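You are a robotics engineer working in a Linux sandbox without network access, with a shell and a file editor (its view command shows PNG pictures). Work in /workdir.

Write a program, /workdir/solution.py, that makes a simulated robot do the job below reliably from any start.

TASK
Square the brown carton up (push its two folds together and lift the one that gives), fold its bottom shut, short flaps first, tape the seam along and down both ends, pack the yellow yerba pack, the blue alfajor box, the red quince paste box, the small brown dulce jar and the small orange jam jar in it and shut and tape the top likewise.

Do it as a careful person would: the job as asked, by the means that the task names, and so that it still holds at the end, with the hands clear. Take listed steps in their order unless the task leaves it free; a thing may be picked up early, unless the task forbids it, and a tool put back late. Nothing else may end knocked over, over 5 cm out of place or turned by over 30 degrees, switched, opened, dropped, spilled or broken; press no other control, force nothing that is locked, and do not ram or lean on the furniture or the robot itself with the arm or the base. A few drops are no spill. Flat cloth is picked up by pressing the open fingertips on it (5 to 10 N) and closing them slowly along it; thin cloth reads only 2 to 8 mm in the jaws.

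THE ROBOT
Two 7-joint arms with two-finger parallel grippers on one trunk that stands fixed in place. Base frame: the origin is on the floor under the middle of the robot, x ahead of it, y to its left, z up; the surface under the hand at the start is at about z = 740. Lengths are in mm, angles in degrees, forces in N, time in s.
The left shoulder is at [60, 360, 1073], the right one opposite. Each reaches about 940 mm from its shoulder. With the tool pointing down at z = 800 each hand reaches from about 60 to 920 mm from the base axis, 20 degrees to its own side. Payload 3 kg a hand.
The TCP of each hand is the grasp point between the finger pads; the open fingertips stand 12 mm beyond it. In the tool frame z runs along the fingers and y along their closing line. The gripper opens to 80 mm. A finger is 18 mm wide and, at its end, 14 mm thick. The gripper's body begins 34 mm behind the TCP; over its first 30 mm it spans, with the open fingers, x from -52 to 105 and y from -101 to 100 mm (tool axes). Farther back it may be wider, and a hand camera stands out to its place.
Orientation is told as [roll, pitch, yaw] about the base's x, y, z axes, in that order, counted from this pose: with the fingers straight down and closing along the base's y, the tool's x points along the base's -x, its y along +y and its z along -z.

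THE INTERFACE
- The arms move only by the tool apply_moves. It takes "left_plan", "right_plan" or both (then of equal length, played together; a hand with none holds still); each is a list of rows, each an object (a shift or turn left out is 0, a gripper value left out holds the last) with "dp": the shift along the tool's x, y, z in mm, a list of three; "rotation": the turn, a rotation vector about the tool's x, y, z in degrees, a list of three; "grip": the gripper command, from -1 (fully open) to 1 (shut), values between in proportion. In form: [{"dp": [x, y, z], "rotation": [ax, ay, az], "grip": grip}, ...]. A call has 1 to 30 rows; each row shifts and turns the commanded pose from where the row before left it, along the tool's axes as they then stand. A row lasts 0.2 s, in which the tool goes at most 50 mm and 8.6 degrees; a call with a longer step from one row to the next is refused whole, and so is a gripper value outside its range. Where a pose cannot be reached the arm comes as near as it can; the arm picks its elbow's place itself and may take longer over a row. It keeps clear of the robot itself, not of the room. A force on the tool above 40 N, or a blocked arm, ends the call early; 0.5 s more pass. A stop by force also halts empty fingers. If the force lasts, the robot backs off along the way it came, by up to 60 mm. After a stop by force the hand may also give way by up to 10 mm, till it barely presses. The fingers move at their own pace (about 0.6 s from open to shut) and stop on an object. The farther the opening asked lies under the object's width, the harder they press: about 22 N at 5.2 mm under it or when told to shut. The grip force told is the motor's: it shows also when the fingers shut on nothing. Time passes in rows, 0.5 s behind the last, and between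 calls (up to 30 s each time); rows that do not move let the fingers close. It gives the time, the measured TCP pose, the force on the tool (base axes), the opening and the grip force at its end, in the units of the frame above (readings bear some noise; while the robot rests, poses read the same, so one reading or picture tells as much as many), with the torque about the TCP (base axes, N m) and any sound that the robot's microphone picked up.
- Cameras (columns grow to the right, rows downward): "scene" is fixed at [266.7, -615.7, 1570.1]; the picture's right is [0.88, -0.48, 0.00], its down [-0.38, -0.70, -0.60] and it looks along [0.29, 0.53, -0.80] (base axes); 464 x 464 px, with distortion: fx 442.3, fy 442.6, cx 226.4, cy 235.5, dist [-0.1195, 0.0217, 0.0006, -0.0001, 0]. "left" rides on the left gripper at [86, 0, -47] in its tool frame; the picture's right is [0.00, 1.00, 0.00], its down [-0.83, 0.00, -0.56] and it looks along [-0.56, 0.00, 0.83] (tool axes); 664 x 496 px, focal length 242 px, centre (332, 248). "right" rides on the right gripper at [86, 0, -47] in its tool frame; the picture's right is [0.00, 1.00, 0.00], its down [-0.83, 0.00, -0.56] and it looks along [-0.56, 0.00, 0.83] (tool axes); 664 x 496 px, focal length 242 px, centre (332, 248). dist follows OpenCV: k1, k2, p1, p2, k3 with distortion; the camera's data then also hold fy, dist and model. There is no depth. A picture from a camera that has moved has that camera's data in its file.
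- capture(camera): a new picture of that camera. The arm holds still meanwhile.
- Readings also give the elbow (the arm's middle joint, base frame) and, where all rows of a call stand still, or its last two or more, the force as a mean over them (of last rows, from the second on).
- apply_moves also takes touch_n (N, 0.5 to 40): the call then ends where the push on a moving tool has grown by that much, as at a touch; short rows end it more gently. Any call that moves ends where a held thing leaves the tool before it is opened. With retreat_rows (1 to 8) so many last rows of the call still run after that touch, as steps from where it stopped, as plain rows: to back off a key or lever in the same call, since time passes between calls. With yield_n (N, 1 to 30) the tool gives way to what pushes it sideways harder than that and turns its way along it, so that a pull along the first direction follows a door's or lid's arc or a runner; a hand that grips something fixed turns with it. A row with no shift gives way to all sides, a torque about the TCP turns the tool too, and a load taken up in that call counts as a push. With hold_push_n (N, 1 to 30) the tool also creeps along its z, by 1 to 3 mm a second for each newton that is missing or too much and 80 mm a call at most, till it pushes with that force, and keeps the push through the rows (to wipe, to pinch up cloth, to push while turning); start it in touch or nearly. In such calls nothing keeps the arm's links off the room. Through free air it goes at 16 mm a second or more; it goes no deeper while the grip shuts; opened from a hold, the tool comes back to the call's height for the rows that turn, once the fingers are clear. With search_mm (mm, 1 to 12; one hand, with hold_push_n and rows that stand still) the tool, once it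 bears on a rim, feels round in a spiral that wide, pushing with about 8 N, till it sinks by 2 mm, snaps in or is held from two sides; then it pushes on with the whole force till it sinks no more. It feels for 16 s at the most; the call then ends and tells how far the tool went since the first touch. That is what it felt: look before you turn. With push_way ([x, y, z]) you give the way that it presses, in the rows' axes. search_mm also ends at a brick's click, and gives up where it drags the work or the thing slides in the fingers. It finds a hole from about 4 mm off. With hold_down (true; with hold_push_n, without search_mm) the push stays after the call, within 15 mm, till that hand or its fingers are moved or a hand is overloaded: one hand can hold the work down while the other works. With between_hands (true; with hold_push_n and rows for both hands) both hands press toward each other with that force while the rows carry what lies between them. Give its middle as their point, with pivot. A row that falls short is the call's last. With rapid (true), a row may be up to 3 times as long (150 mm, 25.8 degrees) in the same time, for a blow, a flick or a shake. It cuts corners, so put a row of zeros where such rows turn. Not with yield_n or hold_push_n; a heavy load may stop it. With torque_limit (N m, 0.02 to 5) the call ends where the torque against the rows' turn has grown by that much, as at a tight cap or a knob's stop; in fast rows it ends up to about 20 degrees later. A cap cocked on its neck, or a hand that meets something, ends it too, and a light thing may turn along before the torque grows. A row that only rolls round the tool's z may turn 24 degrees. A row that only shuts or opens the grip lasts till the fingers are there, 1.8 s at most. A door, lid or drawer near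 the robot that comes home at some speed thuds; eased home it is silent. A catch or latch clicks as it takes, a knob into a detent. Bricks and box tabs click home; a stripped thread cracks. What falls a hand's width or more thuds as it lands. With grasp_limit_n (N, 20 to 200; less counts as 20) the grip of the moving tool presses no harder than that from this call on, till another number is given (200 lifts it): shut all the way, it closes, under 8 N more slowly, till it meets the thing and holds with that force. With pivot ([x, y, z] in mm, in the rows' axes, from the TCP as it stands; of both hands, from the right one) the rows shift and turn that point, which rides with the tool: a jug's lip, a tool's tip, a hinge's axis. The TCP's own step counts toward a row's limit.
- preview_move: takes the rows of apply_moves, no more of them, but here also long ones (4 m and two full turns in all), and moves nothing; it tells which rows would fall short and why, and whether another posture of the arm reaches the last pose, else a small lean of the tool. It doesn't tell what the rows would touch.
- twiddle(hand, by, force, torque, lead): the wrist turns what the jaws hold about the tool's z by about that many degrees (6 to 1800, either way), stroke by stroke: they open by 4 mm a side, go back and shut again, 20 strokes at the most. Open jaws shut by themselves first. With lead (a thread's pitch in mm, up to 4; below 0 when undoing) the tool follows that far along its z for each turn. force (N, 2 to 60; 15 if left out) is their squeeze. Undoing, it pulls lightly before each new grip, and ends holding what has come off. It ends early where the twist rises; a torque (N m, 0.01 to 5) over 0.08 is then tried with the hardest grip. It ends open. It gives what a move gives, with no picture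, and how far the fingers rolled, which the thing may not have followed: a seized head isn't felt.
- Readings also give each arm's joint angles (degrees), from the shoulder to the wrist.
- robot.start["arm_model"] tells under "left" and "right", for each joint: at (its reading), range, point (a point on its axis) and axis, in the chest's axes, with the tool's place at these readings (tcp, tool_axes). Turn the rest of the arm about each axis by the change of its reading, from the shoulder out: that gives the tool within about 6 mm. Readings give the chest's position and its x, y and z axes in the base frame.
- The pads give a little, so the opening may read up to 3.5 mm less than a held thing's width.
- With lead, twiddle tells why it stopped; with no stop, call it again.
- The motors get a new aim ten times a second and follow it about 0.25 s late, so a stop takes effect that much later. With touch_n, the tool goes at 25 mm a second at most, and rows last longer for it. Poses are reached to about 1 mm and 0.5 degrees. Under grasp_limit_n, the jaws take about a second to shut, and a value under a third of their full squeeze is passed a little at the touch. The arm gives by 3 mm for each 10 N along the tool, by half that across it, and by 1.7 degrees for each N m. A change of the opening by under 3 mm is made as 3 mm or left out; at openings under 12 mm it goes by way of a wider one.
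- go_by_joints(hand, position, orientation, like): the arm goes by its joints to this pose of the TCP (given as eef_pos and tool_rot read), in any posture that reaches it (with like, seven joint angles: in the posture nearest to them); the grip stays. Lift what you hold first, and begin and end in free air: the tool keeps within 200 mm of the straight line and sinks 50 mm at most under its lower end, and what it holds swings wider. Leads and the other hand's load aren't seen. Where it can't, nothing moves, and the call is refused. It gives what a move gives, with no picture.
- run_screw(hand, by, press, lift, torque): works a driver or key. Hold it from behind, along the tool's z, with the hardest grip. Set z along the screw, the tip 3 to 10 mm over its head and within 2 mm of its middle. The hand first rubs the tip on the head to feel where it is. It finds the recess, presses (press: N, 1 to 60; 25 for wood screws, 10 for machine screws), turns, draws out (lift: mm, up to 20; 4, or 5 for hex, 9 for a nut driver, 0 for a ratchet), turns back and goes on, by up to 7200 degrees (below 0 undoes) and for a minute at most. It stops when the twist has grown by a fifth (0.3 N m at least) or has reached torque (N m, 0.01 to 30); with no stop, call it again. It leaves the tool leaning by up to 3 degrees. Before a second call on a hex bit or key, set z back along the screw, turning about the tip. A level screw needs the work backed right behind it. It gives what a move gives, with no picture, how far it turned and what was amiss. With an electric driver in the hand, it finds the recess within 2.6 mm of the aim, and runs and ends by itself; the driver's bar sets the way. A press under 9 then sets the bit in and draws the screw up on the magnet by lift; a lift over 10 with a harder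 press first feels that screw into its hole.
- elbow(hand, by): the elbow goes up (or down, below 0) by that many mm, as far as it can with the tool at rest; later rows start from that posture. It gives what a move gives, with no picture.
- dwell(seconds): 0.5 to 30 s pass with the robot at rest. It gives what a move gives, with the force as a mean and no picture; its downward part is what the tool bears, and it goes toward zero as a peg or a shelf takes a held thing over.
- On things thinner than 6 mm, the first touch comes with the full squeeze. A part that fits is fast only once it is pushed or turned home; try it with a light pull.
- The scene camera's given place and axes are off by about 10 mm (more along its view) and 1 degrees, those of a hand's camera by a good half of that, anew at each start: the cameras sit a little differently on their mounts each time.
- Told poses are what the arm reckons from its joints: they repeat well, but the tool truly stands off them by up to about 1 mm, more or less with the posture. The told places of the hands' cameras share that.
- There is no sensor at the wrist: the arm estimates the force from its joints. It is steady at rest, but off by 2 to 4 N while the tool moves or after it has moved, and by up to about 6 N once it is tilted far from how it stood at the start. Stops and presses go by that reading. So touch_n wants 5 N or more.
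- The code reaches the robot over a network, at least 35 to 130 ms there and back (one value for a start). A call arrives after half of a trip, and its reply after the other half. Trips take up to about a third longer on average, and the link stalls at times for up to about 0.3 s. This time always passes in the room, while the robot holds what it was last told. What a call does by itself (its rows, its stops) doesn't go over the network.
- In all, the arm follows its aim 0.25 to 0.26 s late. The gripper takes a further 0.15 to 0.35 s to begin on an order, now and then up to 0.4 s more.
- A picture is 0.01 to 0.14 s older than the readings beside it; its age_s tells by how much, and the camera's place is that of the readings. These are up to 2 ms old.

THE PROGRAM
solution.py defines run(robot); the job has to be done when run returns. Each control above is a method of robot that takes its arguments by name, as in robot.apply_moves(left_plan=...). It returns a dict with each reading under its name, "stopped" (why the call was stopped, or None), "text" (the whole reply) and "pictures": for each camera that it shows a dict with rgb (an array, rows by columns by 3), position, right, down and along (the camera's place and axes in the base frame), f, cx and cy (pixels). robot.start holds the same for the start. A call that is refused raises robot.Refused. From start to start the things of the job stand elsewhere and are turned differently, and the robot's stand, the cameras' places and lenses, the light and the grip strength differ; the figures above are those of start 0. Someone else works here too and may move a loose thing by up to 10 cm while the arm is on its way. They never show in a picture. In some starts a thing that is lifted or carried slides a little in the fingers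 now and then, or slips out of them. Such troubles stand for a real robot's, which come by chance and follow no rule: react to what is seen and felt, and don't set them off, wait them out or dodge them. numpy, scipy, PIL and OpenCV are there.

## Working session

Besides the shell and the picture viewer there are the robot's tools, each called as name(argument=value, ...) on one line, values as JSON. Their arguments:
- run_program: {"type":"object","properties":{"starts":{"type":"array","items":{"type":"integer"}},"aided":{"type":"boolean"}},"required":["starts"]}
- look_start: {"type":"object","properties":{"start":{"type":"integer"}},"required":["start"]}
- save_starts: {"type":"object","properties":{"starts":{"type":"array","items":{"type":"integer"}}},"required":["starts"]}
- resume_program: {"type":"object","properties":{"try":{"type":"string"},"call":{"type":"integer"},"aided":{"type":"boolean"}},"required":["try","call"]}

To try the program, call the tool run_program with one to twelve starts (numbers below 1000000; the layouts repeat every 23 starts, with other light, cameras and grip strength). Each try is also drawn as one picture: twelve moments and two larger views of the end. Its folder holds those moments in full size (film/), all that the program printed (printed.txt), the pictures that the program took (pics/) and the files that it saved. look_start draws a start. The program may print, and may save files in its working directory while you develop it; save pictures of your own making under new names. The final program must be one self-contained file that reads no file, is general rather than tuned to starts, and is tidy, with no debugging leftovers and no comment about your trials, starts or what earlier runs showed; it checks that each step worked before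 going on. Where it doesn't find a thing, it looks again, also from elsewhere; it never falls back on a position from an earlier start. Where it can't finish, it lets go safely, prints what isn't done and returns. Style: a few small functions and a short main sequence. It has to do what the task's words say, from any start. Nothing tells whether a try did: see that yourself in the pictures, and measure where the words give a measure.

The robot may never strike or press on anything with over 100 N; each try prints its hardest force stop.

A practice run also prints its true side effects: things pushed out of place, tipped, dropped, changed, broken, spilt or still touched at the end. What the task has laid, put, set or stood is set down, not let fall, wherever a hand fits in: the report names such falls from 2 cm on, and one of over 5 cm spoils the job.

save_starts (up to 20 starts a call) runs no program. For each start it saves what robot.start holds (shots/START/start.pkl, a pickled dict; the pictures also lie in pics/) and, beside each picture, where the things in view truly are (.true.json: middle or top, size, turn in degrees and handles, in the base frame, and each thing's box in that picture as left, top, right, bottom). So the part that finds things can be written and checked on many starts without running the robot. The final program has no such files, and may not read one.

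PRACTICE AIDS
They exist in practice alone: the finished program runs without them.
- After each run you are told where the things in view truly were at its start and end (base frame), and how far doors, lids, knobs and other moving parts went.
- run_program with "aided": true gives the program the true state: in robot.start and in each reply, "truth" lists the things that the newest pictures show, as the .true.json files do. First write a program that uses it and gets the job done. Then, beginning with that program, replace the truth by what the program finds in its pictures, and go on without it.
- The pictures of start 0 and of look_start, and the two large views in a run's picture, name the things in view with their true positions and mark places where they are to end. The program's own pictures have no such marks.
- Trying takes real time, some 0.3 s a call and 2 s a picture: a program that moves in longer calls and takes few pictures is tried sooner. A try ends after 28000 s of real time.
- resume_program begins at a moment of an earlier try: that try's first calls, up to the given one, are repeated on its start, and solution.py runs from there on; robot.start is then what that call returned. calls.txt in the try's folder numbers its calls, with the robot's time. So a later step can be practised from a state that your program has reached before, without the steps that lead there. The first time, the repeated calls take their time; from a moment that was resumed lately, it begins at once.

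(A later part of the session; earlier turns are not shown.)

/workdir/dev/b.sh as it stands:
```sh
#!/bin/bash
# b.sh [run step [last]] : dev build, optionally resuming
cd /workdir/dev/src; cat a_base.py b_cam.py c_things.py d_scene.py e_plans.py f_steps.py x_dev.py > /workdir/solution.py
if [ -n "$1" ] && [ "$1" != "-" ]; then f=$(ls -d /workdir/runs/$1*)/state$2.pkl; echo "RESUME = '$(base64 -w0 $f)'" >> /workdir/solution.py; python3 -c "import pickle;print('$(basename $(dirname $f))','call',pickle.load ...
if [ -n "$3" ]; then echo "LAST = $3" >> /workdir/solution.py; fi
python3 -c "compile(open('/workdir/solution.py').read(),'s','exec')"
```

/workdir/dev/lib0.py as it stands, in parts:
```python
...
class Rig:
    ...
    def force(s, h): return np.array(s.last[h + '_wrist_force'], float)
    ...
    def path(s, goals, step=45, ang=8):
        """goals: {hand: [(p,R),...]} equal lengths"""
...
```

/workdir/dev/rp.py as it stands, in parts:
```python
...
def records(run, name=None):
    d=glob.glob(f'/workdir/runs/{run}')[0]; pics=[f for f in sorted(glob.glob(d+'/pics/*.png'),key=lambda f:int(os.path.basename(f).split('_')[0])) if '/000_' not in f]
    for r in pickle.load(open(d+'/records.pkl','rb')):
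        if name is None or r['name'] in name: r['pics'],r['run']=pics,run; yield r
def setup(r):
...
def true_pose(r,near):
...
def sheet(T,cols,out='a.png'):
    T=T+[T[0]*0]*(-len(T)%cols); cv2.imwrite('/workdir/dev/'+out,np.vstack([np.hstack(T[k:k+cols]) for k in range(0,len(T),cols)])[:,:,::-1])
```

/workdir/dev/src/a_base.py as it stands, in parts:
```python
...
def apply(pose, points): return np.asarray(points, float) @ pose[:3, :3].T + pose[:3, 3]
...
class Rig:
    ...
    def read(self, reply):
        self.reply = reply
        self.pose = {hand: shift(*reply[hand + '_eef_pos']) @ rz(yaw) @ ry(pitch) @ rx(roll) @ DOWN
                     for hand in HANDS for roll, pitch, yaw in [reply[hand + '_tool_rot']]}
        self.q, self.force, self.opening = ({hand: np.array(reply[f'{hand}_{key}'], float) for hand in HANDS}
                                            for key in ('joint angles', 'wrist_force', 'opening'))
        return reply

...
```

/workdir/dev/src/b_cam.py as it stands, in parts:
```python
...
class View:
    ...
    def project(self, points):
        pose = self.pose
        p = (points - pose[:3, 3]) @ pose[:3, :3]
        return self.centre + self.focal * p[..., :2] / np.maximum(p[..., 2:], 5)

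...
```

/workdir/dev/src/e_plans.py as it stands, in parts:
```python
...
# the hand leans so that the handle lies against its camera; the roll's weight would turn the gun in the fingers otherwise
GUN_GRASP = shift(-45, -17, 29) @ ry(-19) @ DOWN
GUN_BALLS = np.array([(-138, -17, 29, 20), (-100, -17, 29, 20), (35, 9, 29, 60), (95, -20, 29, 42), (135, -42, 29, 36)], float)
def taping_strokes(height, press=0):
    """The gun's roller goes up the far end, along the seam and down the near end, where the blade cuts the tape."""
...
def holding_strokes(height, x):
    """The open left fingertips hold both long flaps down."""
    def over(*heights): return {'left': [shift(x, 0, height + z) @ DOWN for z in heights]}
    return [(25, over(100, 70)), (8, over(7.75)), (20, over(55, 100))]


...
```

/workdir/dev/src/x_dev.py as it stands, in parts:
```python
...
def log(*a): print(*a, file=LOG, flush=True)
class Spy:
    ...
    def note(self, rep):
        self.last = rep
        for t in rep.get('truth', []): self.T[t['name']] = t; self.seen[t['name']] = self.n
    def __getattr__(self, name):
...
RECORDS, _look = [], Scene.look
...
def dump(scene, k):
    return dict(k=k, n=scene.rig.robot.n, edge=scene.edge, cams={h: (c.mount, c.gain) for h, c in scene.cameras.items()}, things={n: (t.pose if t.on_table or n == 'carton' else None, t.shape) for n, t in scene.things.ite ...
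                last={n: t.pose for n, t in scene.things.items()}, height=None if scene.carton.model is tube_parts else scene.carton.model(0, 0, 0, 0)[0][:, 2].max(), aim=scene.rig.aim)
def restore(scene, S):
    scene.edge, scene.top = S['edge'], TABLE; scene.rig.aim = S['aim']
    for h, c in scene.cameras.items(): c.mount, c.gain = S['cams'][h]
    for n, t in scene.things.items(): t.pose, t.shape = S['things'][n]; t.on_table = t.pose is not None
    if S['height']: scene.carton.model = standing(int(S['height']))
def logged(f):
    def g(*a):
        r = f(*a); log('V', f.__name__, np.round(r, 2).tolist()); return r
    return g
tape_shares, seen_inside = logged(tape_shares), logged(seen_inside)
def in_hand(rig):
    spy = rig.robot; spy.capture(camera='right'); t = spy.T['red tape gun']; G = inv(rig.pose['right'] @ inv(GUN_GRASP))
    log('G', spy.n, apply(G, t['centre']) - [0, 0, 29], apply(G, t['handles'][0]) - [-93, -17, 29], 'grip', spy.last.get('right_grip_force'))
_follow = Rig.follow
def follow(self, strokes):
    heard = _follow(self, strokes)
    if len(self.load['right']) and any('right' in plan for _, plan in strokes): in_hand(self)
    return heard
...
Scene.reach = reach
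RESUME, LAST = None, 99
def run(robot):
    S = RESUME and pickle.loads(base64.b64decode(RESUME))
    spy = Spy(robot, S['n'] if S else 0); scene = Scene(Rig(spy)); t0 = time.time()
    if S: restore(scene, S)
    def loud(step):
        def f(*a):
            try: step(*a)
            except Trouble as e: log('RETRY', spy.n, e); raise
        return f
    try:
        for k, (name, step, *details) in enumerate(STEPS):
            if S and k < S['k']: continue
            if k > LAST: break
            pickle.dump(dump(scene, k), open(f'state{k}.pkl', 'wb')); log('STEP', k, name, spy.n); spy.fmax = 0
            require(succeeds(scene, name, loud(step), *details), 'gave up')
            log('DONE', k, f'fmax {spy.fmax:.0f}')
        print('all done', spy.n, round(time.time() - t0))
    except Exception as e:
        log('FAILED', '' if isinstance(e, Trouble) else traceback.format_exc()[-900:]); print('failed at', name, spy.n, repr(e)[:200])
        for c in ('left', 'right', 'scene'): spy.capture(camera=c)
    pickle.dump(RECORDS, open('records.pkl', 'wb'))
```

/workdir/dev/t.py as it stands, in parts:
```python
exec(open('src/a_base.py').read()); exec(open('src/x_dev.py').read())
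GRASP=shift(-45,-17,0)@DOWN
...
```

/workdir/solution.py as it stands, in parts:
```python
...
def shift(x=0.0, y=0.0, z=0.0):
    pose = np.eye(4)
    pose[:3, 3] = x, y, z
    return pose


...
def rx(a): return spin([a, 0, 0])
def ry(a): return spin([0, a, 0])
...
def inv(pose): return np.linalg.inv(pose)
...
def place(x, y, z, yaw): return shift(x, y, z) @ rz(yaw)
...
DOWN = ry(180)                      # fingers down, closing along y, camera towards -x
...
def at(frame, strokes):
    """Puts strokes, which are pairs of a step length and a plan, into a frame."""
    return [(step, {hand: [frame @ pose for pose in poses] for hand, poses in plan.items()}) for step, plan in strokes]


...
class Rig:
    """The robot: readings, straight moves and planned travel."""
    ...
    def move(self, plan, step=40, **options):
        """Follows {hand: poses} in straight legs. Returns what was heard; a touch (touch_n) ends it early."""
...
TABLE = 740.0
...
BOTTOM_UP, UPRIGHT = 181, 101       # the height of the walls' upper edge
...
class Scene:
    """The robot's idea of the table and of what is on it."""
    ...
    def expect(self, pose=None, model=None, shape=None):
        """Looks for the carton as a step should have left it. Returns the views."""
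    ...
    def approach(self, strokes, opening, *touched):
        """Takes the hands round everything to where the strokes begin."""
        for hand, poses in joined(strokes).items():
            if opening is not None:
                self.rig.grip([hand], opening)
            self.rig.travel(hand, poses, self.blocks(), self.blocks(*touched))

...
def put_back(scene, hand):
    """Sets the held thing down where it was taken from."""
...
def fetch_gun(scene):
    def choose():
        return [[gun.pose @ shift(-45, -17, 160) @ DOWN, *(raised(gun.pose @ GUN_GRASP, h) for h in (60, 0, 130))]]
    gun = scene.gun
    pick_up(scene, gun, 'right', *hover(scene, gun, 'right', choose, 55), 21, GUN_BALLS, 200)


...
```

```bash
cd /workdir/runs; grep -v 'go_by.*[0-9] $' 070*/log.txt | grep -v 'apply l ' | sed 's/ apply//; s/^ *//' | cut -c1-150
```

```text
STEP 6 tape the bottom 236
237 r [0,-2,-2] [0,0,1] 80.0 55.0 
241 r [0,-2,-2] [-1,1,2] 80.0 55.0 
F 242 tape gun [ 508. -536.  -12.]  [0.94] err [-0.9 -0.9] -0.7 
243 r [-1,-2,-2] [0,1,4] 80.0 55.0 
244 r [-1,-2,-1] [0,0,2] 80.0 22.0 
245 r [0,0,-2] [0,2,-4] 80.0 22.0 
R [0.82]
263 r [0,-2,14] [-1,-1,-1] 78.0 22.0 
264 r [0,-2,13] [-3,0,-1] 78.0 22.0 
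265 r [0,-1,14] [3,2,-3] 78.0 22.2  heard: rip
266 r [-1,-2,14] [3,1,-3] 78.0 22.5 
G 267 [-1.9  1.4 -0.3] [-1.3 -1.  -1.4] grip None
268 r [0,-2,14] [-2,2,-2] 78.0 22.0 
269 r [0,-2,13] [-1,0,-1] 78.0 22.0  heard: snap
272 r [0,-1,-1] [-2,2,4] 80.0 22.2  heard: rip, rip, rip, rip
273 r [0,-1,-1] [-3,0,0] 80.0 22.0 
G 274 [-1.7  0.6 -0.6] [-2.4 -0.1 -0.6] grip None
282 r [0,-2,13] [-4,2,-2] 80.0 22.0 
283 r [0,-2,13] [-5,0,-2] 80.0 23.0 
284 r [1,-2,12] [-5,-1,-3] 80.0 23.0  heard: snap
285 r [0,-2,13] [-4,0,-3] 80.0 23.0 
G 287 [-0.8 -2.2  0.2] [-1.9  3.2 -1.6] grip None
295 r [0,0,-1] [0,2,-4] 80.0 22.8 
296 r [0,0,-1] [0,1,-4] 80.0 22.5 
297 r [0,0,-1] [0,1,-3] 80.0 22.5 stopped in row 6 (right hand): the force on the tool changed by as much as was asked; the commanded pose now lies on
298 r [0,0,-1] [0,1,2] 80.0 57.5 
299 r [0,-1,-2] [-2,2,0] 80.0 57.5 
307 r [0,-1,-3] [0,2,0] 80.0 79.5 
310 r [0,-1,-3] [-1,1,0] 80.0 79.5 
F 312 carton [ 542. -145.   24.] [88. 90. 83. 83.] [0.8] err [-1.2  0.3] 0.1 Bb90 Bf90 Bl90 Br90 Tb1 Tf1 Tl0 Tr-0 w89
V tape_shares [0.6899999976158142, 0.3799999952316284, 0.0]
RETRY 312 the tape does not reach down both ends
313 dwell  [0,-1,-3] [-1,1,0] 80.0 79.5 
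316 r [-1,-2,-2] [-1,1,0] 80.0 79.5 
317 r [0,-2,-2] [0,1,0] 80.0 79.5 
319 r [0,-2,-2] [0,1,0] 80.0 79.5 
323 r [0,-2,-2] [0,1,0] 80.0 79.5 
325 r [0,-2,-1] [-2,0,2] 80.0 79.5 
F 327 carton [ 542. -146.   24.] [88. 89. 82. 83.] [0.76] err [-1.   0.7] 0.0 Bb90 Bf90 Bl90 Br90 Tb1 Tf1 Tl0 Tr-0 w89
328 r [-1,-2,-1] [-2,0,2] 80.0 54.5 
332 r [-1,-2,-2] [0,1,2] 80.0 54.5 
F 333 tape gun [ 510. -537.  -14.]  [0.95] err [-1.4 -1.3] -0.0 
334 r [0,-2,-2] [-2,0,2] 80.0 54.5 
335 r [0,-2,-2] [0,2,4] 80.0 22.0 
336 r [1,-3,-2] [0,2,-5] 80.0 22.0 
R [0.84]
353 r [-2,0,16] [-3,0,-3] 79.8 22.0 
354 r [-1,-1,15] [-2,1,-3] 79.8 22.0 
355 r [-1,0,16] [2,2,-2] 79.8 22.0  heard: rip
356 r [-1,-1,16] [-1,1,-3] 79.8 22.2 
G 357 [-2.   1.4  0.1] [-2.3 -1.3 -1.5] grip None
358 r [-1,0,16] [-3,-1,-1] 79.8 22.0  heard: rip
359 r [-1,-1,16] [-2,1,-2] 79.8 22.0  heard: rip
362 r [-1,0,-2] [-3,1,5] 80.0 22.2  heard: rip, rip, rip, rip
363 r [-1,0,-2] [-3,0,-1] 80.0 22.0  heard: rip
G 364 [-1.1  0.5 -0.7] [-1.9 -0.2 -0.8] grip None
372 r [-3,0,12] [-3,1,-3] 80.0 22.0 
373 r [-3,1,12] [-5,-1,-1] 80.0 23.0 
374 r [-3,0,12] [-4,0,-3] 80.0 23.0  heard: snap
375 r [-3,0,12] [-2,2,-4] 80.0 23.0 
G 377 [ 0.3 -3.5  0.8] [-1.4  3.1 -2.3] grip None
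383 r [0,-1,-2] [0,1,-5] 80.0 22.8 
384 r [0,-1,-1] [0,2,-4] 80.0 22.8 
385 r [0,-1,-1] [0,1,-4] 80.0 22.8 stopped in row 6 (right hand): the force on the tool changed by as much as was asked; the commanded pose now lies o
386 r [0,-1,-1] [0,1,2] 80.0 57.8 
387 r [0,-2,0] [-1,1,0] 80.0 57.8 
395 r [-1,-2,-2] [0,1,1] 80.0 79.8 
398 r [0,-2,-2] [0,1,2] 80.0 79.8 
F 400 carton [ 543. -145.   24.] [87. 87. 83. 83.] [0.82] err [-1.5 -0. ] -0.1 Bb90 Bf90 Bl90 Br90 Tb1 Tf0 Tl0 Tr-0 w89
V tape_shares [1.0, 0.3799999952316284, 0.38999998569488525]
RETRY 400 the tape does not reach down both ends
401 dwell  [0,-2,-2] [0,1,1] 80.0 79.8 
404 r [0,-3,-3] [0,1,2] 80.0 79.8 
405 r [0,-3,-3] [0,0,1] 80.0 79.8 
407 r [0,-3,-3] [0,0,1] 80.0 79.8 
411 r [1,-2,-2] [0,1,2] 80.0 79.8 
413 r [1,-2,-2] [-2,2,2] 80.0 79.8 
F 415 carton [ 543. -145.   24.] [87. 87. 82. 83.] [0.79] err [-1.4 -0. ] -0.1 Bb90 Bf90 Bl90 Br90 Tb1 Tf0 Tl0 Tr-0 w89
416 r [1,-2,-2] [-2,2,2] 80.0 54.8 
420 r [1,-2,-2] [1,1,0] 80.0 54.8 
F 421 tape gun [ 511. -539.  -16.]  [0.94] err [-2.  -0.6] -0.6 
422 r [0,-2,-2] [-2,0,3] 80.0 54.8 
423 r [0,-2,-2] [-2,1,4] 80.0 22.0 
424 r [-1,-1,-2] [-1,1,-4] 80.0 22.0 
R [0.8]
442 r [-2,-2,15] [-2,-1,-3] 79.8 22.0 
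443 r [-1,-2,14] [-1,1,-1] 79.8 22.0 
444 r [-1,-2,14] [2,2,-2] 79.8 22.0 
445 r [-2,-2,15] [1,1,-3] 79.8 22.2 
G 446 [-1.3  0.7 -0.2] [-1.6 -0.8 -1.6] grip None
447 r [-1,-2,14] [-3,-1,-3] 79.8 22.0 
448 r [-2,-1,15] [2,2,-1] 79.8 22.5  heard: rip
449 r [-2,-2,15] [1,2,-3] 79.8 22.5  heard: rip
G 450 [-0.9  2.2 -0.5] [-1.3 -1.4 -1.7] grip None
451 r [-2,-2,15] [-2,0,-2] 79.8 22.0 
452 r [-1,-2,14] [-1,1,0] 79.8 22.0  heard: rip, rip
455 r [-1,-2,-1] [-2,1,2] 80.0 22.5  heard: rip, rip, rip, rip
456 r [0,-2,-1] [-2,1,-3] 80.0 22.0 
G 457 [-1.3 -0.2 -0.9] [-1.6 -0.  -0.8] grip None
465 r [-1,-2,12] [-3,1,-2] 79.5 22.0 
466 r [-1,-1,12] [-5,-1,-2] 79.5 23.2 
467 r [-1,-1,13] [-4,0,-3] 79.5 23.2  heard: snap
468 r [-1,-1,13] [-2,1,-3] 79.5 23.2 
G 470 [ 0.8 -3.   0.1] [-0.4  2.9 -2.1] grip None
476 r [-1,-1,-1] [-1,2,-5] 80.0 23.0 
477 r [-1,-1,0] [-2,1,-4] 80.0 23.0 
478 r [-1,-1,0] [0,0,-2] 80.0 22.8 stopped in row 6 (right hand): the force on the tool changed by as much as was asked; the commanded pose now lies o
479 r [-1,-1,0] [0,1,2] 80.0 57.8 
480 r [0,-2,-1] [1,2,-1] 80.0 57.8 
488 r [1,-2,-2] [-1,2,0] 80.0 79.8 
491 r [0,-2,-2] [-1,1,1] 80.0 79.8 
F 493 carton [ 543. -145.   24.] [87. 87. 82. 83.] [0.8] err [-1.6 -0.5] -0.1 Bb90 Bf90 Bl90 Br90 Tb2 Tf-0 Tl0 Tr-0 w89
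V tape_shares [1.0, 0.3799999952316284, 0.4000000059604645]
RETRY 493 the tape does not reach down both ends
494 dwell  [0,-2,-2] [-1,0,1] 80.0 79.8 
497 r [-1,-2,-3] [-1,1,1] 80.0 79.8 
498 r [0,-2,-2] [0,0,1] 80.0 79.8 
500 r [0,-2,-2] [0,0,1] 80.0 79.8 
504 r [0,-1,-1] [-1,1,1] 80.0 79.8 
506 r [0,-1,-1] [-1,2,1] 80.0 79.8 
F 508 carton [ 543. -145.   24.] [87. 87. 83. 83.] [0.81] err [-1.5 -0.6] -0.1 Bb90 Bf90 Bl90 Br90 Tb2 Tf-0 Tl0 Tr-0 w89
509 r [0,-1,-1] [-1,2,1] 80.0 54.8 
513 r [-1,-1,-2] [-1,1,2] 80.0 54.8 
F 514 tape gun [ 514. -541.  -19.]  [0.96] err [-1.5 -0.9] -0.3 
515 r [-1,-1,-2] [-2,2,4] 80.0 54.8 
516 r [-1,-1,-2] [-1,1,1] 80.0 22.0 
517 r [-1,-2,-3] [-1,2,-5] 80.0 22.0 
R [0.8]
535 r [-1,-2,14] [-2,-1,-1] 79.8 22.0 
536 r [0,-1,14] [-2,-1,-2] 79.8 22.0 
537 r [-1,-1,15] [2,2,-1] 79.8 22.0 
538 r [-1,-1,15] [0,1,-2] 79.8 22.0 
G 539 [-2.1  1.1  0.7] [-2.4 -0.4 -0.5] grip None
540 r [-1,-1,15] [-1,0,-3] 79.8 22.0 
541 r [-1,-1,14] [1,2,-2] 79.8 22.2  heard: rip
542 r [-1,-1,15] [2,1,-3] 79.8 22.5 
G 543 [-1.9  1.2  0.6] [-1.4 -1.8 -1.2] grip None
544 r [-1,-1,15] [-2,0,-2] 79.8 22.0  heard: rip
545 r [-1,0,15] [-1,1,-2] 79.8 22.0  heard: rip, rip
548 r [0,-1,-1] [-2,1,2] 80.0 22.5  heard: rip, rip, rip, rip
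549 r [-1,-2,-1] [-1,1,-1] 80.0 22.0  heard: rip
G 550 [-0.9  0.7 -0.1] [-1.7  0.  -0.7] grip None
558 r [-2,-1,14] [-4,0,-3] 80.0 22.0 
559 r [-2,-1,14] [-5,1,-3] 80.0 23.2 
560 r [-2,-1,14] [-4,1,-2] 80.0 23.2  heard: snap
561 r [-2,-2,13] [-2,0,-2] 80.0 23.2 
G 563 [ 0.7 -2.8  1.2] [-1.3  3.6 -1.2] grip None
569 r [0,-2,0] [1,2,-3] 80.0 23.0 
570 r [0,-2,0] [-1,1,-4] 80.0 23.0 
571 r [-1,-2,-1] [0,2,-2] 80.0 23.0 stopped in row 6 (right hand): the force on the tool changed by as much as was asked; the commanded pose now lies 
572 r [-1,-2,-1] [1,1,2] 80.0 58.0 
573 r [-1,-1,-1] [-1,1,1] 80.0 58.0 
581 r [-1,-2,-2] [0,1,-1] 80.0 80.0 
584 r [0,-2,-3] [-1,1,1] 80.0 80.0 
F 586 carton [ 543. -145.   24.] [87. 87. 82. 84.] [0.8] err [-1.4 -0.5] -0.1 Bb90 Bf90 Bl90 Br90 Tb2 Tf-0 Tl0 Tr-0 w89
V tape_shares [1.0, 0.36000001430511475, 0.4099999964237213]
RETRY 586 the tape does not reach down both ends
587 dwell  [0,-2,-3] [-1,0,1] 80.0 80.0 
590 r [0,-1,-3] [-1,1,1] 80.0 80.0 
591 r [0,-1,-3] [0,1,2] 80.0 80.0 
593 r [0,-2,-3] [0,1,2] 80.0 80.0 
FAILED 
```

```bash
cd /workdir/dev; cat > q6.py <<'E'
from rp import *
T=[]; run=sys.argv[1]; ns=list(map(int,sys.argv[2:]))
for r in records(run,['carton']):
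    if r['n'] in ns and not r['anywhere']:
        sc,V=setup(r); P=true_pose(r,sc.carton.pose)
        for v in V:
            c=v.project(apply(P,[0,0,r['height']-50])).astype(int); im=np.pad(v.rgb,((130,130),(130,130),(0,0)))[c[1]:c[1]+260,c[0]:c[0]+260]; T.append(cv2.resize(im,None,fx=1.5,fy=1.5,interpolation=cv2.INTER_CUBIC))
sheet(T[::2]+T[1::2],len(T)//2)
E
python3 q6.py 070_start0 312 400 493 586
```

```text
Traceback (most recent call last):
  File "/workdir/dev/q6.py", line 5, in <module>
    sc,V=setup(r); P=true_pose(r,sc.carton.pose)
         ~~~~~^^^
  File "/workdir/dev/rp.py", line 19, in setup
    f=r['pics'][k-1]; assert h in f,(f,h); v=View(sc.cameras[h],load(f)); v.robot=v.hidden=cv2.imdecode(np.frombuffer(m,np.uint8),0); v.file=f; V.append(v)
                             ^^^^^^
AssertionError: ('/workdir/runs/070_start0/pics/329_right.png', 'left')
```

View /workdir/dev/a.png

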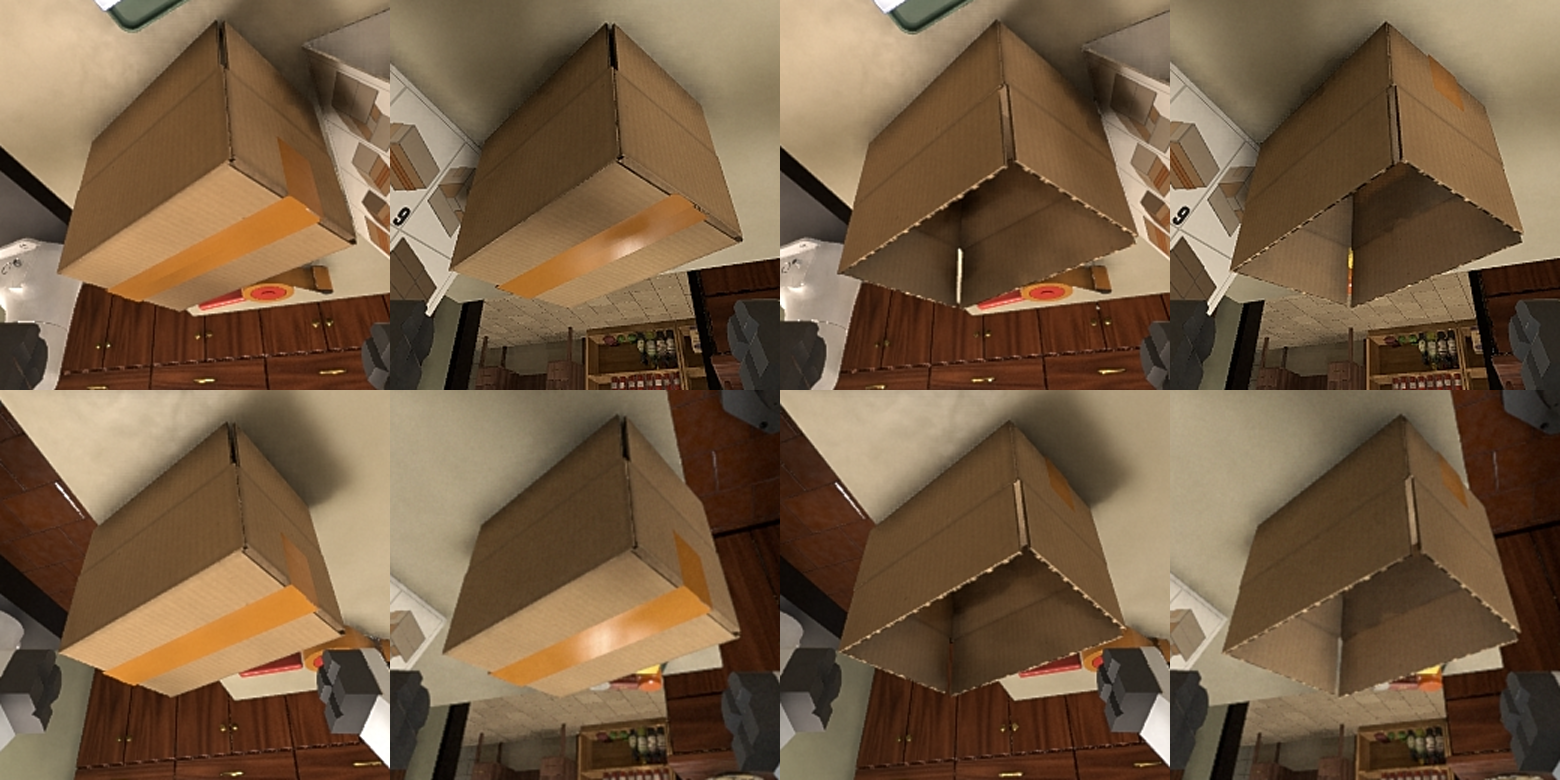

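```bash
cd /workdir/dev; ls ../runs/070_start0/pics | head -12 | tr '\n' ' '; ls ../runs/070_start0/pics/*.png | wc -l; python3 - <<'E'
s=open('rp.py').read()
s=s.replace(" if '/000_' not in f]","]; pics=pics[3:] if any('scene' in f for f in pics[:3]) else pics")
open('rp.py','w').write(s)
E
python3 q6.py 070_start0 312 400 493 586 && echo ok
```

```text
274_right.json 274_right.png 280_right.json 280_right.png 293_left.json 293_left.png 294_right.json 294_right.png 307_right.json 307_right.png 315_right.json 315_right.png 44Traceback (most recent call last):
  File "/workdir/dev/q6.py", line 5, in <module>
    sc,V=setup(r); P=true_pose(r,sc.carton.pose)
         ~~~~~^^^
  File "/workdir/dev/rp.py", line 19, in setup
    f=r['pics'][k-1]; assert h in f,(f,h); v=View(sc.cameras[h],load(f)); v.robot=v.hidden=cv2.imdecode(np.frombuffer(m,np.uint8),0); v.file=f; V.append(v)
                             ^^^^^^
AssertionError: ('/workdir/runs/070_start0/pics/329_right.png', 'left')
```

```bash
cd /workdir/dev; python3 - <<'E'
s=open('rp.py').read()
s=s.replace("; pics=pics[3:] if any('scene' in f for f in pics[:3]) else pics","; pics=pics[-int(open(d+'/npics.txt').read()):] if os.path.exists(d+'/npics.txt') else pics[3:]")
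open('rp.py','w').write(s)
s=open('src/x_dev.py').read()
s=s.replace("    pickle.dump(RECORDS,","    open('npics.txt', 'w').write(str(len(spy.pics)))\n    pickle.dump(RECORDS,").replace("spy.last.get('right_grip_force')","spy.grip")
s=s.replace("        self.last = rep\n","        self.last = rep; self.grip = rep.get('right_grip_force', getattr(self, 'grip', 0))\n").replace("np.round(r, 2).tolist()","np.round(np.array(r, float), 2).tolist()")
open('src/x_dev.py','w').write(s)
E
echo 43 > ../runs/070_start0/npics.txt; python3 q6.py 070_start0 312 400 493 586 && echo ok
```

```text
ok
```

View /workdir/dev/a.png

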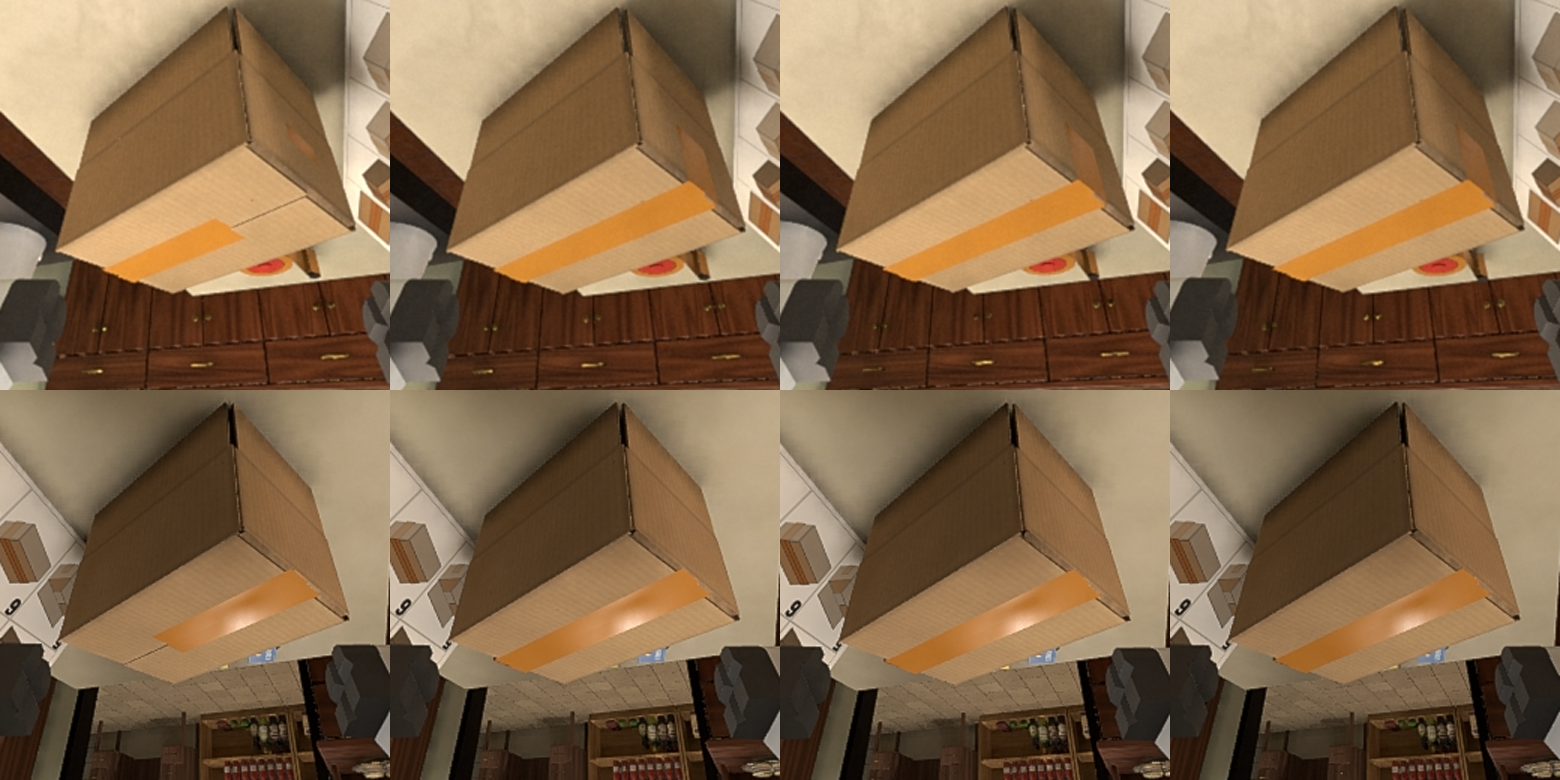

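```bash
cd /workdir/dev; sed -i 's/GUN_GRASP = shift(-45, -17, 29)/GUN_GRASP = shift(-38, -17, 29)/' src/e_plans.py; sed -i 's/^def in_hand(rig):/def in_hand(rig):\n    if not IN_HAND: return/; s/^RESUME, LAST = None, 99/RESUME, LAST, IN_HAND = None, 99, True/' src/x_dev.py
cat > exp2.py <<'E'

IN_HAND = False
def run(robot):
    S = pickle.loads(base64.b64decode(RESUME))
    spy = Spy(robot, S['n']); scene = Scene(Rig(spy)); rig = scene.rig; restore(scene, S)
    carton = scene.carton; carton.pose = C = place(541.5, -145, TABLE, 24); H = BOTTOM_UP
    def pose(x, z, tilt): return C @ shift(x, 0, H + 3.75 + z) @ ry(90 - tilt) @ rx(90) @ shift(-141.5, 50.5, -29) @ GUN_GRASP
    def go(step, *st):
        heard = rig.move({'right': [pose(*s) for s in st]}, step)
        r = [apply(inv(C) @ p @ inv(GUN_GRASP), (141.5, -50.5, 29)) for p in (rig.pose['right'], rig.aim['right'])]
        log('X', st[-1], 'defl', (r[0] - r[1])[::2], 'open', rig.opening['right'], 'tq', spy.last['right_torque'], 'F', np.round(C[:3, :3].T @ rig.force['right'])[::2], heard.replace('heard:', ''))
    fetch_gun(scene); log('X grip', spy.grip)
    first, second = (at(C, holding_strokes(H, x)) for x in (-80, 60))
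    scene.approach(first, 80, carton); rig.follow(first[:2])
    scene.approach(at(C, taping_strokes(H)), None, carton)
    go(20, (150, 40, 0), (150, -44, 0))
    go(6, (126, -44, 0), (118, -6, 0))
    go(5, (118, 5, 0), (117, 12, 0), (104, 9.5, 0))
    go(8, (40, 9.5, 0))
    rig.follow(first[2:] + at(C, [(25, {'left': [shift(-60, 190, H + 110) @ DOWN]})]))
    go(10, (-100, 9.5, 30))
    scene.approach(second, 80, carton); rig.follow(second[:2])
    go(8, (-112, 9.5, 55))
    go(4, (-124, 9.5, 62), (-140, 5, 65))
    go(4, (-138, -8, 65))
    go(6, (-122, -12, 65), (-114, -42, 65))
    go(4, (-118, -42, 55)); go(4, (-120, -42, 48)); go(4, (-122, -42, 39))
    go(10, (-165, -40, 39), (-175, 30, 39)); rig.follow(second[2:])
    put_back(scene, 'right'); scene.expect(shape=(90, 90, 90, 90))
    open('npics.txt', 'w').write(str(len(spy.pics))); pickle.dump(RECORDS, open('records.pkl', 'wb'))
E
./b.sh 068_start0 6; cat exp2.py >> ../solution.py
```

```text
068_start0 call 236
```

resume_program(try="068_start0", call=236, aided=true)

```text
start 0: the program ran to its end; ended at 465 s after 71 calls; force stops 0; side effects: none; picture: runs/071_start0/film.png
truly, at the start (base frame, mm): brown carton middle [521.0, -183.0, 742.0], turned -124.0 degrees; yellow yerba pack middle [627.0, 173.0, 775.0], turned 76.0 degrees; brown carton inside top [484.0, -158.0, 823.0], turned -124.0 degrees; blue alfajor box middle [538.0, 196.0, 771.0], turned 76.0 degrees; red quince paste box middle [758.0, 140.0, 767.0], turned 76.0 degrees; small brown dulce jar middle [687.0, 104.0, 779.0], turned 76.0 degrees; small orange jam jar middle [712.0, 205.0, 779.0], turned 76.0 degrees; green parts tray middle [640.0, 170.0, 746.0], turned 76.0 degrees; brown carton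 left top flap middle [616.0, -198.0, 748.0], turned to 0.0 degrees (shut 90.0, open 0.0); brown carton front top flap middle [597.0, -233.0, 742.0], turned to 0.0 degrees (shut 90.0, open 0.0); brown carton left wall middle [543.0, -149.0, 748.0], turned to 2.0 degrees (shut 90.0, open 0.0); brown carton back top flap middle [508.0, -366.0, 751.0], turned to 0.0 degrees (shut 90.0, open 0.0); brown carton back wall middle [432.0, -316.0, 751.0], turned to 178.0 degrees (shut 90.0, open 0.0); carton leaflet middle [813.0, -251.0, 873.0], turned -93.0 degrees; brown carton left bottom flap middle [471.0, -101.0, 748.0], turned to 0.0 degrees (shut 90.0, open 0.0); brown carton front bottom flap middle [445.0, -132.0, 742.0], turned to 0.0 degrees (shut 90.0, open 0.0)
truly, at the end (base frame, mm): brown carton middle [510.0, -73.0, 871.0], turned -156.0 degrees; yellow yerba pack middle [627.0, 173.0, 775.0], turned 76.0 degrees; brown carton inside top [543.0, -148.0, 916.0], turned -156.0 degrees; blue alfajor box middle [538.0, 196.0, 771.0], turned 76.0 degrees; red quince paste box middle [758.0, 140.0, 767.0], turned 76.0 degrees; small brown dulce jar middle [687.0, 104.0, 779.0], turned 76.0 degrees; small orange jam jar middle [712.0, 205.0, 779.0], turned 76.0 degrees; brown carton right bottom flap middle [468.0, -182.0, 918.0], turned to 90.0 degrees (shut 90.0, open 0.0); brown carton left bottom flap middle [616.0, -115.0, 918.0], turned to 90.0 degrees (shut 90.0, open 0.0); brown carton back bottom flap middle [557.0, -187.0, 922.0], turned to 90.2 degrees (shut 90.0, open 0.0); brown carton front bottom flap middle [527.0, -111.0, 922.0], turned to 90.3 degrees (shut 90.0, open 0.0); brown carton right wall middle [431.0, -198.0, 871.0], turned to 88.8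 degrees (shut 90.0, open 0.0); brown carton left wall middle [654.0, -100.0, 871.0], turned to 88.8 degrees (shut 90.0, open 0.0); brown carton back wall middle [574.0, -224.0, 871.0], turned to 91.2 degrees (shut 90.0, open 0.0); brown carton right top flap middle [431.0, -198.0, 784.0], turned to -0.0 degrees (shut 90.0, open 0.0); brown carton left top flap middle [654.0, -100.0, 784.0], turned to 0.0 degrees (shut 90.0, open 0.0)
truly, parts that move: brown carton left top flap turns from 90 (shut) to 0 (open) degrees: 0 at the start, 0 to 0 on the way, 0 at the end; brown carton front top flap turns from 90 (shut) to 0 (open) degrees: 0 at the start, -3.2 to 1.6 on the way, -0.8 at the end; brown carton left wall turns from 90 (shut) to 0 (open) degrees: 2 at the start, 2 to 88.8 on the way, 88.8 at the end; brown carton back top flap turns from 90 (shut) to 0 (open) degrees: 0 at the start, 0 to 4.9 on the way, 1.4 at the end; brown carton back wall turns from 90 (shut) to 0 (open) degrees: 178 at the start, 91.2 to 178 on the way, 91.2 at the end; brown carton left bottom flap turns from 90 (shut) to 0 (open) degrees: 0 at the start, 0 to 90 on the way, 90 at the end; brown carton front bottom flap turns from 90 (shut) to 0 (open) degrees: 0 at the start, 0 to 90.3 on the way, 90.3 at the end; brown carton back bottom flap turns from 90 (shut) to 0 (open) degrees: 44.4 at the start, 44.4 to 90.2 on the way, 90.2 at the end
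```

```bash
cd /workdir/runs; grep -E '^(X|F|T)' 071*/log.txt | cut -c1-170
```

```text
F 242 tape gun [ 508. -537.  -12.]  [0.94] err [-1.  -0.7] -0.8 
X grip 21.9
X (150, -44, 0) defl [-0.1 -0. ] open 22.0 tq [-0.23, -0.21, -0.05] F [-2. -2.] 
X (118, -6, 0) defl [ 6.5 -0.2] open 23.0 tq [0.17, -0.91, -0.28] F [ 3. -2.]  rip, rip
X (104, 9.5, 0) defl [0.1 1.1] open 22.0 tq [-0.02, 0.01, -0.22] F [-2.  2.]  rip
X (40, 9.5, 0) defl [-0.4  1. ] open 22.0 tq [-0.07, 0.12, -0.23] F [-0.  6.]  rip
X (-100, 9.5, 30) defl [0.5 0.3] open 22.0 tq [-0.03, -0.11, -0.12] F [-2.  2.]  rip, rip, rip, rip
X (-112, 9.5, 55) defl [-0.2 -0.1] open 22.0 tq [-0.2, -0.18, -0.18] F [-2. -1.] 
X (-140, 5, 65) defl [ 0.  -0.5] open 22.0 tq [-0.29, 0.16, -0.25] F [-2. -3.] 
X (-138, -8, 65) defl [-0.4 -0.3] open 22.0 tq [-0.32, 0.14, -0.29] F [-4. -2.] 
X (-114, -42, 65) defl [-3.8 -3.9] open 25.0 tq [-0.23, 0.61, -0.27] F [-8. -4.]  rip
X (-118, -42, 55) defl [0.3 0.9] open 25.0 tq [-0.1, 0.04, -0.31] F [-4. -3.] 
X (-120, -42, 48) defl [-0.2 -0.5] open 25.0 tq [0.0, 0.05, 0.01] F [-2. -4.] 
X (-122, -42, 39) defl [0.1 0.3] open 25.0 tq [-0.14, -0.12, -0.09] F [-2. -2.] 
X (-175, 30, 39) defl [-0.6 -0.1] open 24.8 tq [-0.03, -0.08, -0.25] F [-3. -4.]  snap
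F 307 carton [ 543. -147.   24.] [87. 87. 82. 84.] [0.83] err [-1.5 -1.2] -0.2 Bb90 Bf90 Bl90 Br90 Tb1 Tf-1 Tl0 Tr-0 w89
```

```bash
cd /workdir/dev; python3 q6.py 071_start0 307 && echo ok
```

```text
ok
```

View /workdir/dev/a.png

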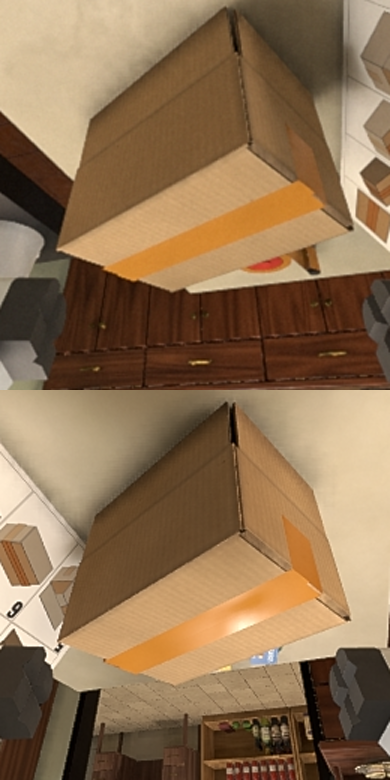

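```bash
cd /workdir/dev; ls; wc -l src/*; cat b.sh; cat exp2.py
```

```text
a.png
aik.py
aik0.py
b.png
b.sh
bak068
cam.py
clamp0.py
e1.py
e10.py
e11.py
e12.py
e13.py
e14.py
e15.py
e16.py
e17.py
e18.py
e19.py
e2.py
e3.py
e4.py
e5.py
e6.py
e7.py
e8.py
e9.py
exp1.py
exp2.py
flap0.py
gun0.py
k1.py
k10.py
k11.py
k12.py
k2.py
k3.py
k4.py
k5.py
k6.py
k7.py
k8.py
k9.py
kin.py
lay.py
layouts.json
lg.sh
lib0.py
m0.png
m1.png
m1.txt
m2.txt
mk.sh
mklay.py
mock.py
mont.py
mounts034.pkl
p0.py
p1.py
p2.py
p3.py
p4.py
p5.py
p6.py
p7.py
p8.py
q1.py
q2.py
q3.py
q4.py
q5.py
q6.py
rp.py
s1.py
src
t.py
tape0.py
tr.py
v.py
variant.txt
    338 src/a_base.py
    209 src/b_cam.py
     68 src/c_things.py
    150 src/d_scene.py
    189 src/e_plans.py
    312 src/f_steps.py
      2 src/mk.sh
      0 src/old
    110 src/x_dev.py
   1378 total
#!/bin/bash
# b.sh [run step [last]] : dev build, optionally resuming
cd /workdir/dev/src; cat a_base.py b_cam.py c_things.py d_scene.py e_plans.py f_steps.py x_dev.py > /workdir/solution.py
if [ -n "$1" ] && [ "$1" != "-" ]; then f=$(ls -d /workdir/runs/$1*)/state$2.pkl; echo "RESUME = '$(base64 -w0 $f)'" >> /workdir/solution.py; python3 -c "import pickle;print('$(basename $(dirname $f))','call',pickle.load(open('$f','rb'))['n'])"; fi
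if [ -n "$3" ]; then echo "LAST = $3" >> /workdir/solution.py; fi
python3 -c "compile(open('/workdir/solution.py').read(),'s','exec')"

IN_HAND = False
def run(robot):
    S = pickle.loads(base64.b64decode(RESUME))
    spy = Spy(robot, S['n']); scene = Scene(Rig(spy)); rig = scene.rig; restore(scene, S)
    carton = scene.carton; carton.pose = C = place(541.5, -145, TABLE, 24); H = BOTTOM_UP
    def pose(x, z, tilt): return C @ shift(x, 0, H + 3.75 + z) @ ry(90 - tilt) @ rx(90) @ shift(-141.5, 50.5, -29) @ GUN_GRASP
    def go(step, *st):
        heard = rig.move({'right': [pose(*s) for s in st]}, step)
        r = [apply(inv(C) @ p @ inv(GUN_GRASP), (141.5, -50.5, 29)) for p in (rig.pose['right'], rig.aim['right'])]
        log('X', st[-1], 'defl', (r[0] - r[1])[::2], 'open', rig.opening['right'], 'tq', spy.last['right_torque'], 'F', np.round(C[:3, :3].T @ rig.force['right'])[::2], heard.replace('heard:', ''))
    fetch_gun(scene); log('X grip', spy.grip)
    first, second = (at(C, holding_strokes(H, x)) for x in (-80, 60))
    scene.approach(first, 80, carton); rig.follow(first[:2])
    scene.approach(at(C, taping_strokes(H)), None, carton)
    go(20, (150, 40, 0), (150, -44, 0))
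    go(6, (126, -44, 0), (118, -6, 0))
    go(5, (118, 5, 0), (117, 12, 0), (104, 9.5, 0))
    go(8, (40, 9.5, 0))
    rig.follow(first[2:] + at(C, [(25, {'left': [shift(-60, 190, H + 110) @ DOWN]})]))
    go(10, (-100, 9.5, 30))
    scene.approach(second, 80, carton); rig.follow(second[:2])
    go(8, (-112, 9.5, 55))
    go(4, (-124, 9.5, 62), (-140, 5, 65))
    go(4, (-138, -8, 65))
    go(6, (-122, -12, 65), (-114, -42, 65))
    go(4, (-118, -42, 55)); go(4, (-120, -42, 48)); go(4, (-122, -42, 39))
    go(10, (-165, -40, 39), (-175, 30, 39)); rig.follow(second[2:])
    put_back(scene, 'right'); scene.expect(shape=(90, 90, 90, 90))
    open('npics.txt', 'w').write(str(len(spy.pics))); pickle.dump(RECORDS, open('records.pkl', 'wb'))wc: src/old: Is a directory
```

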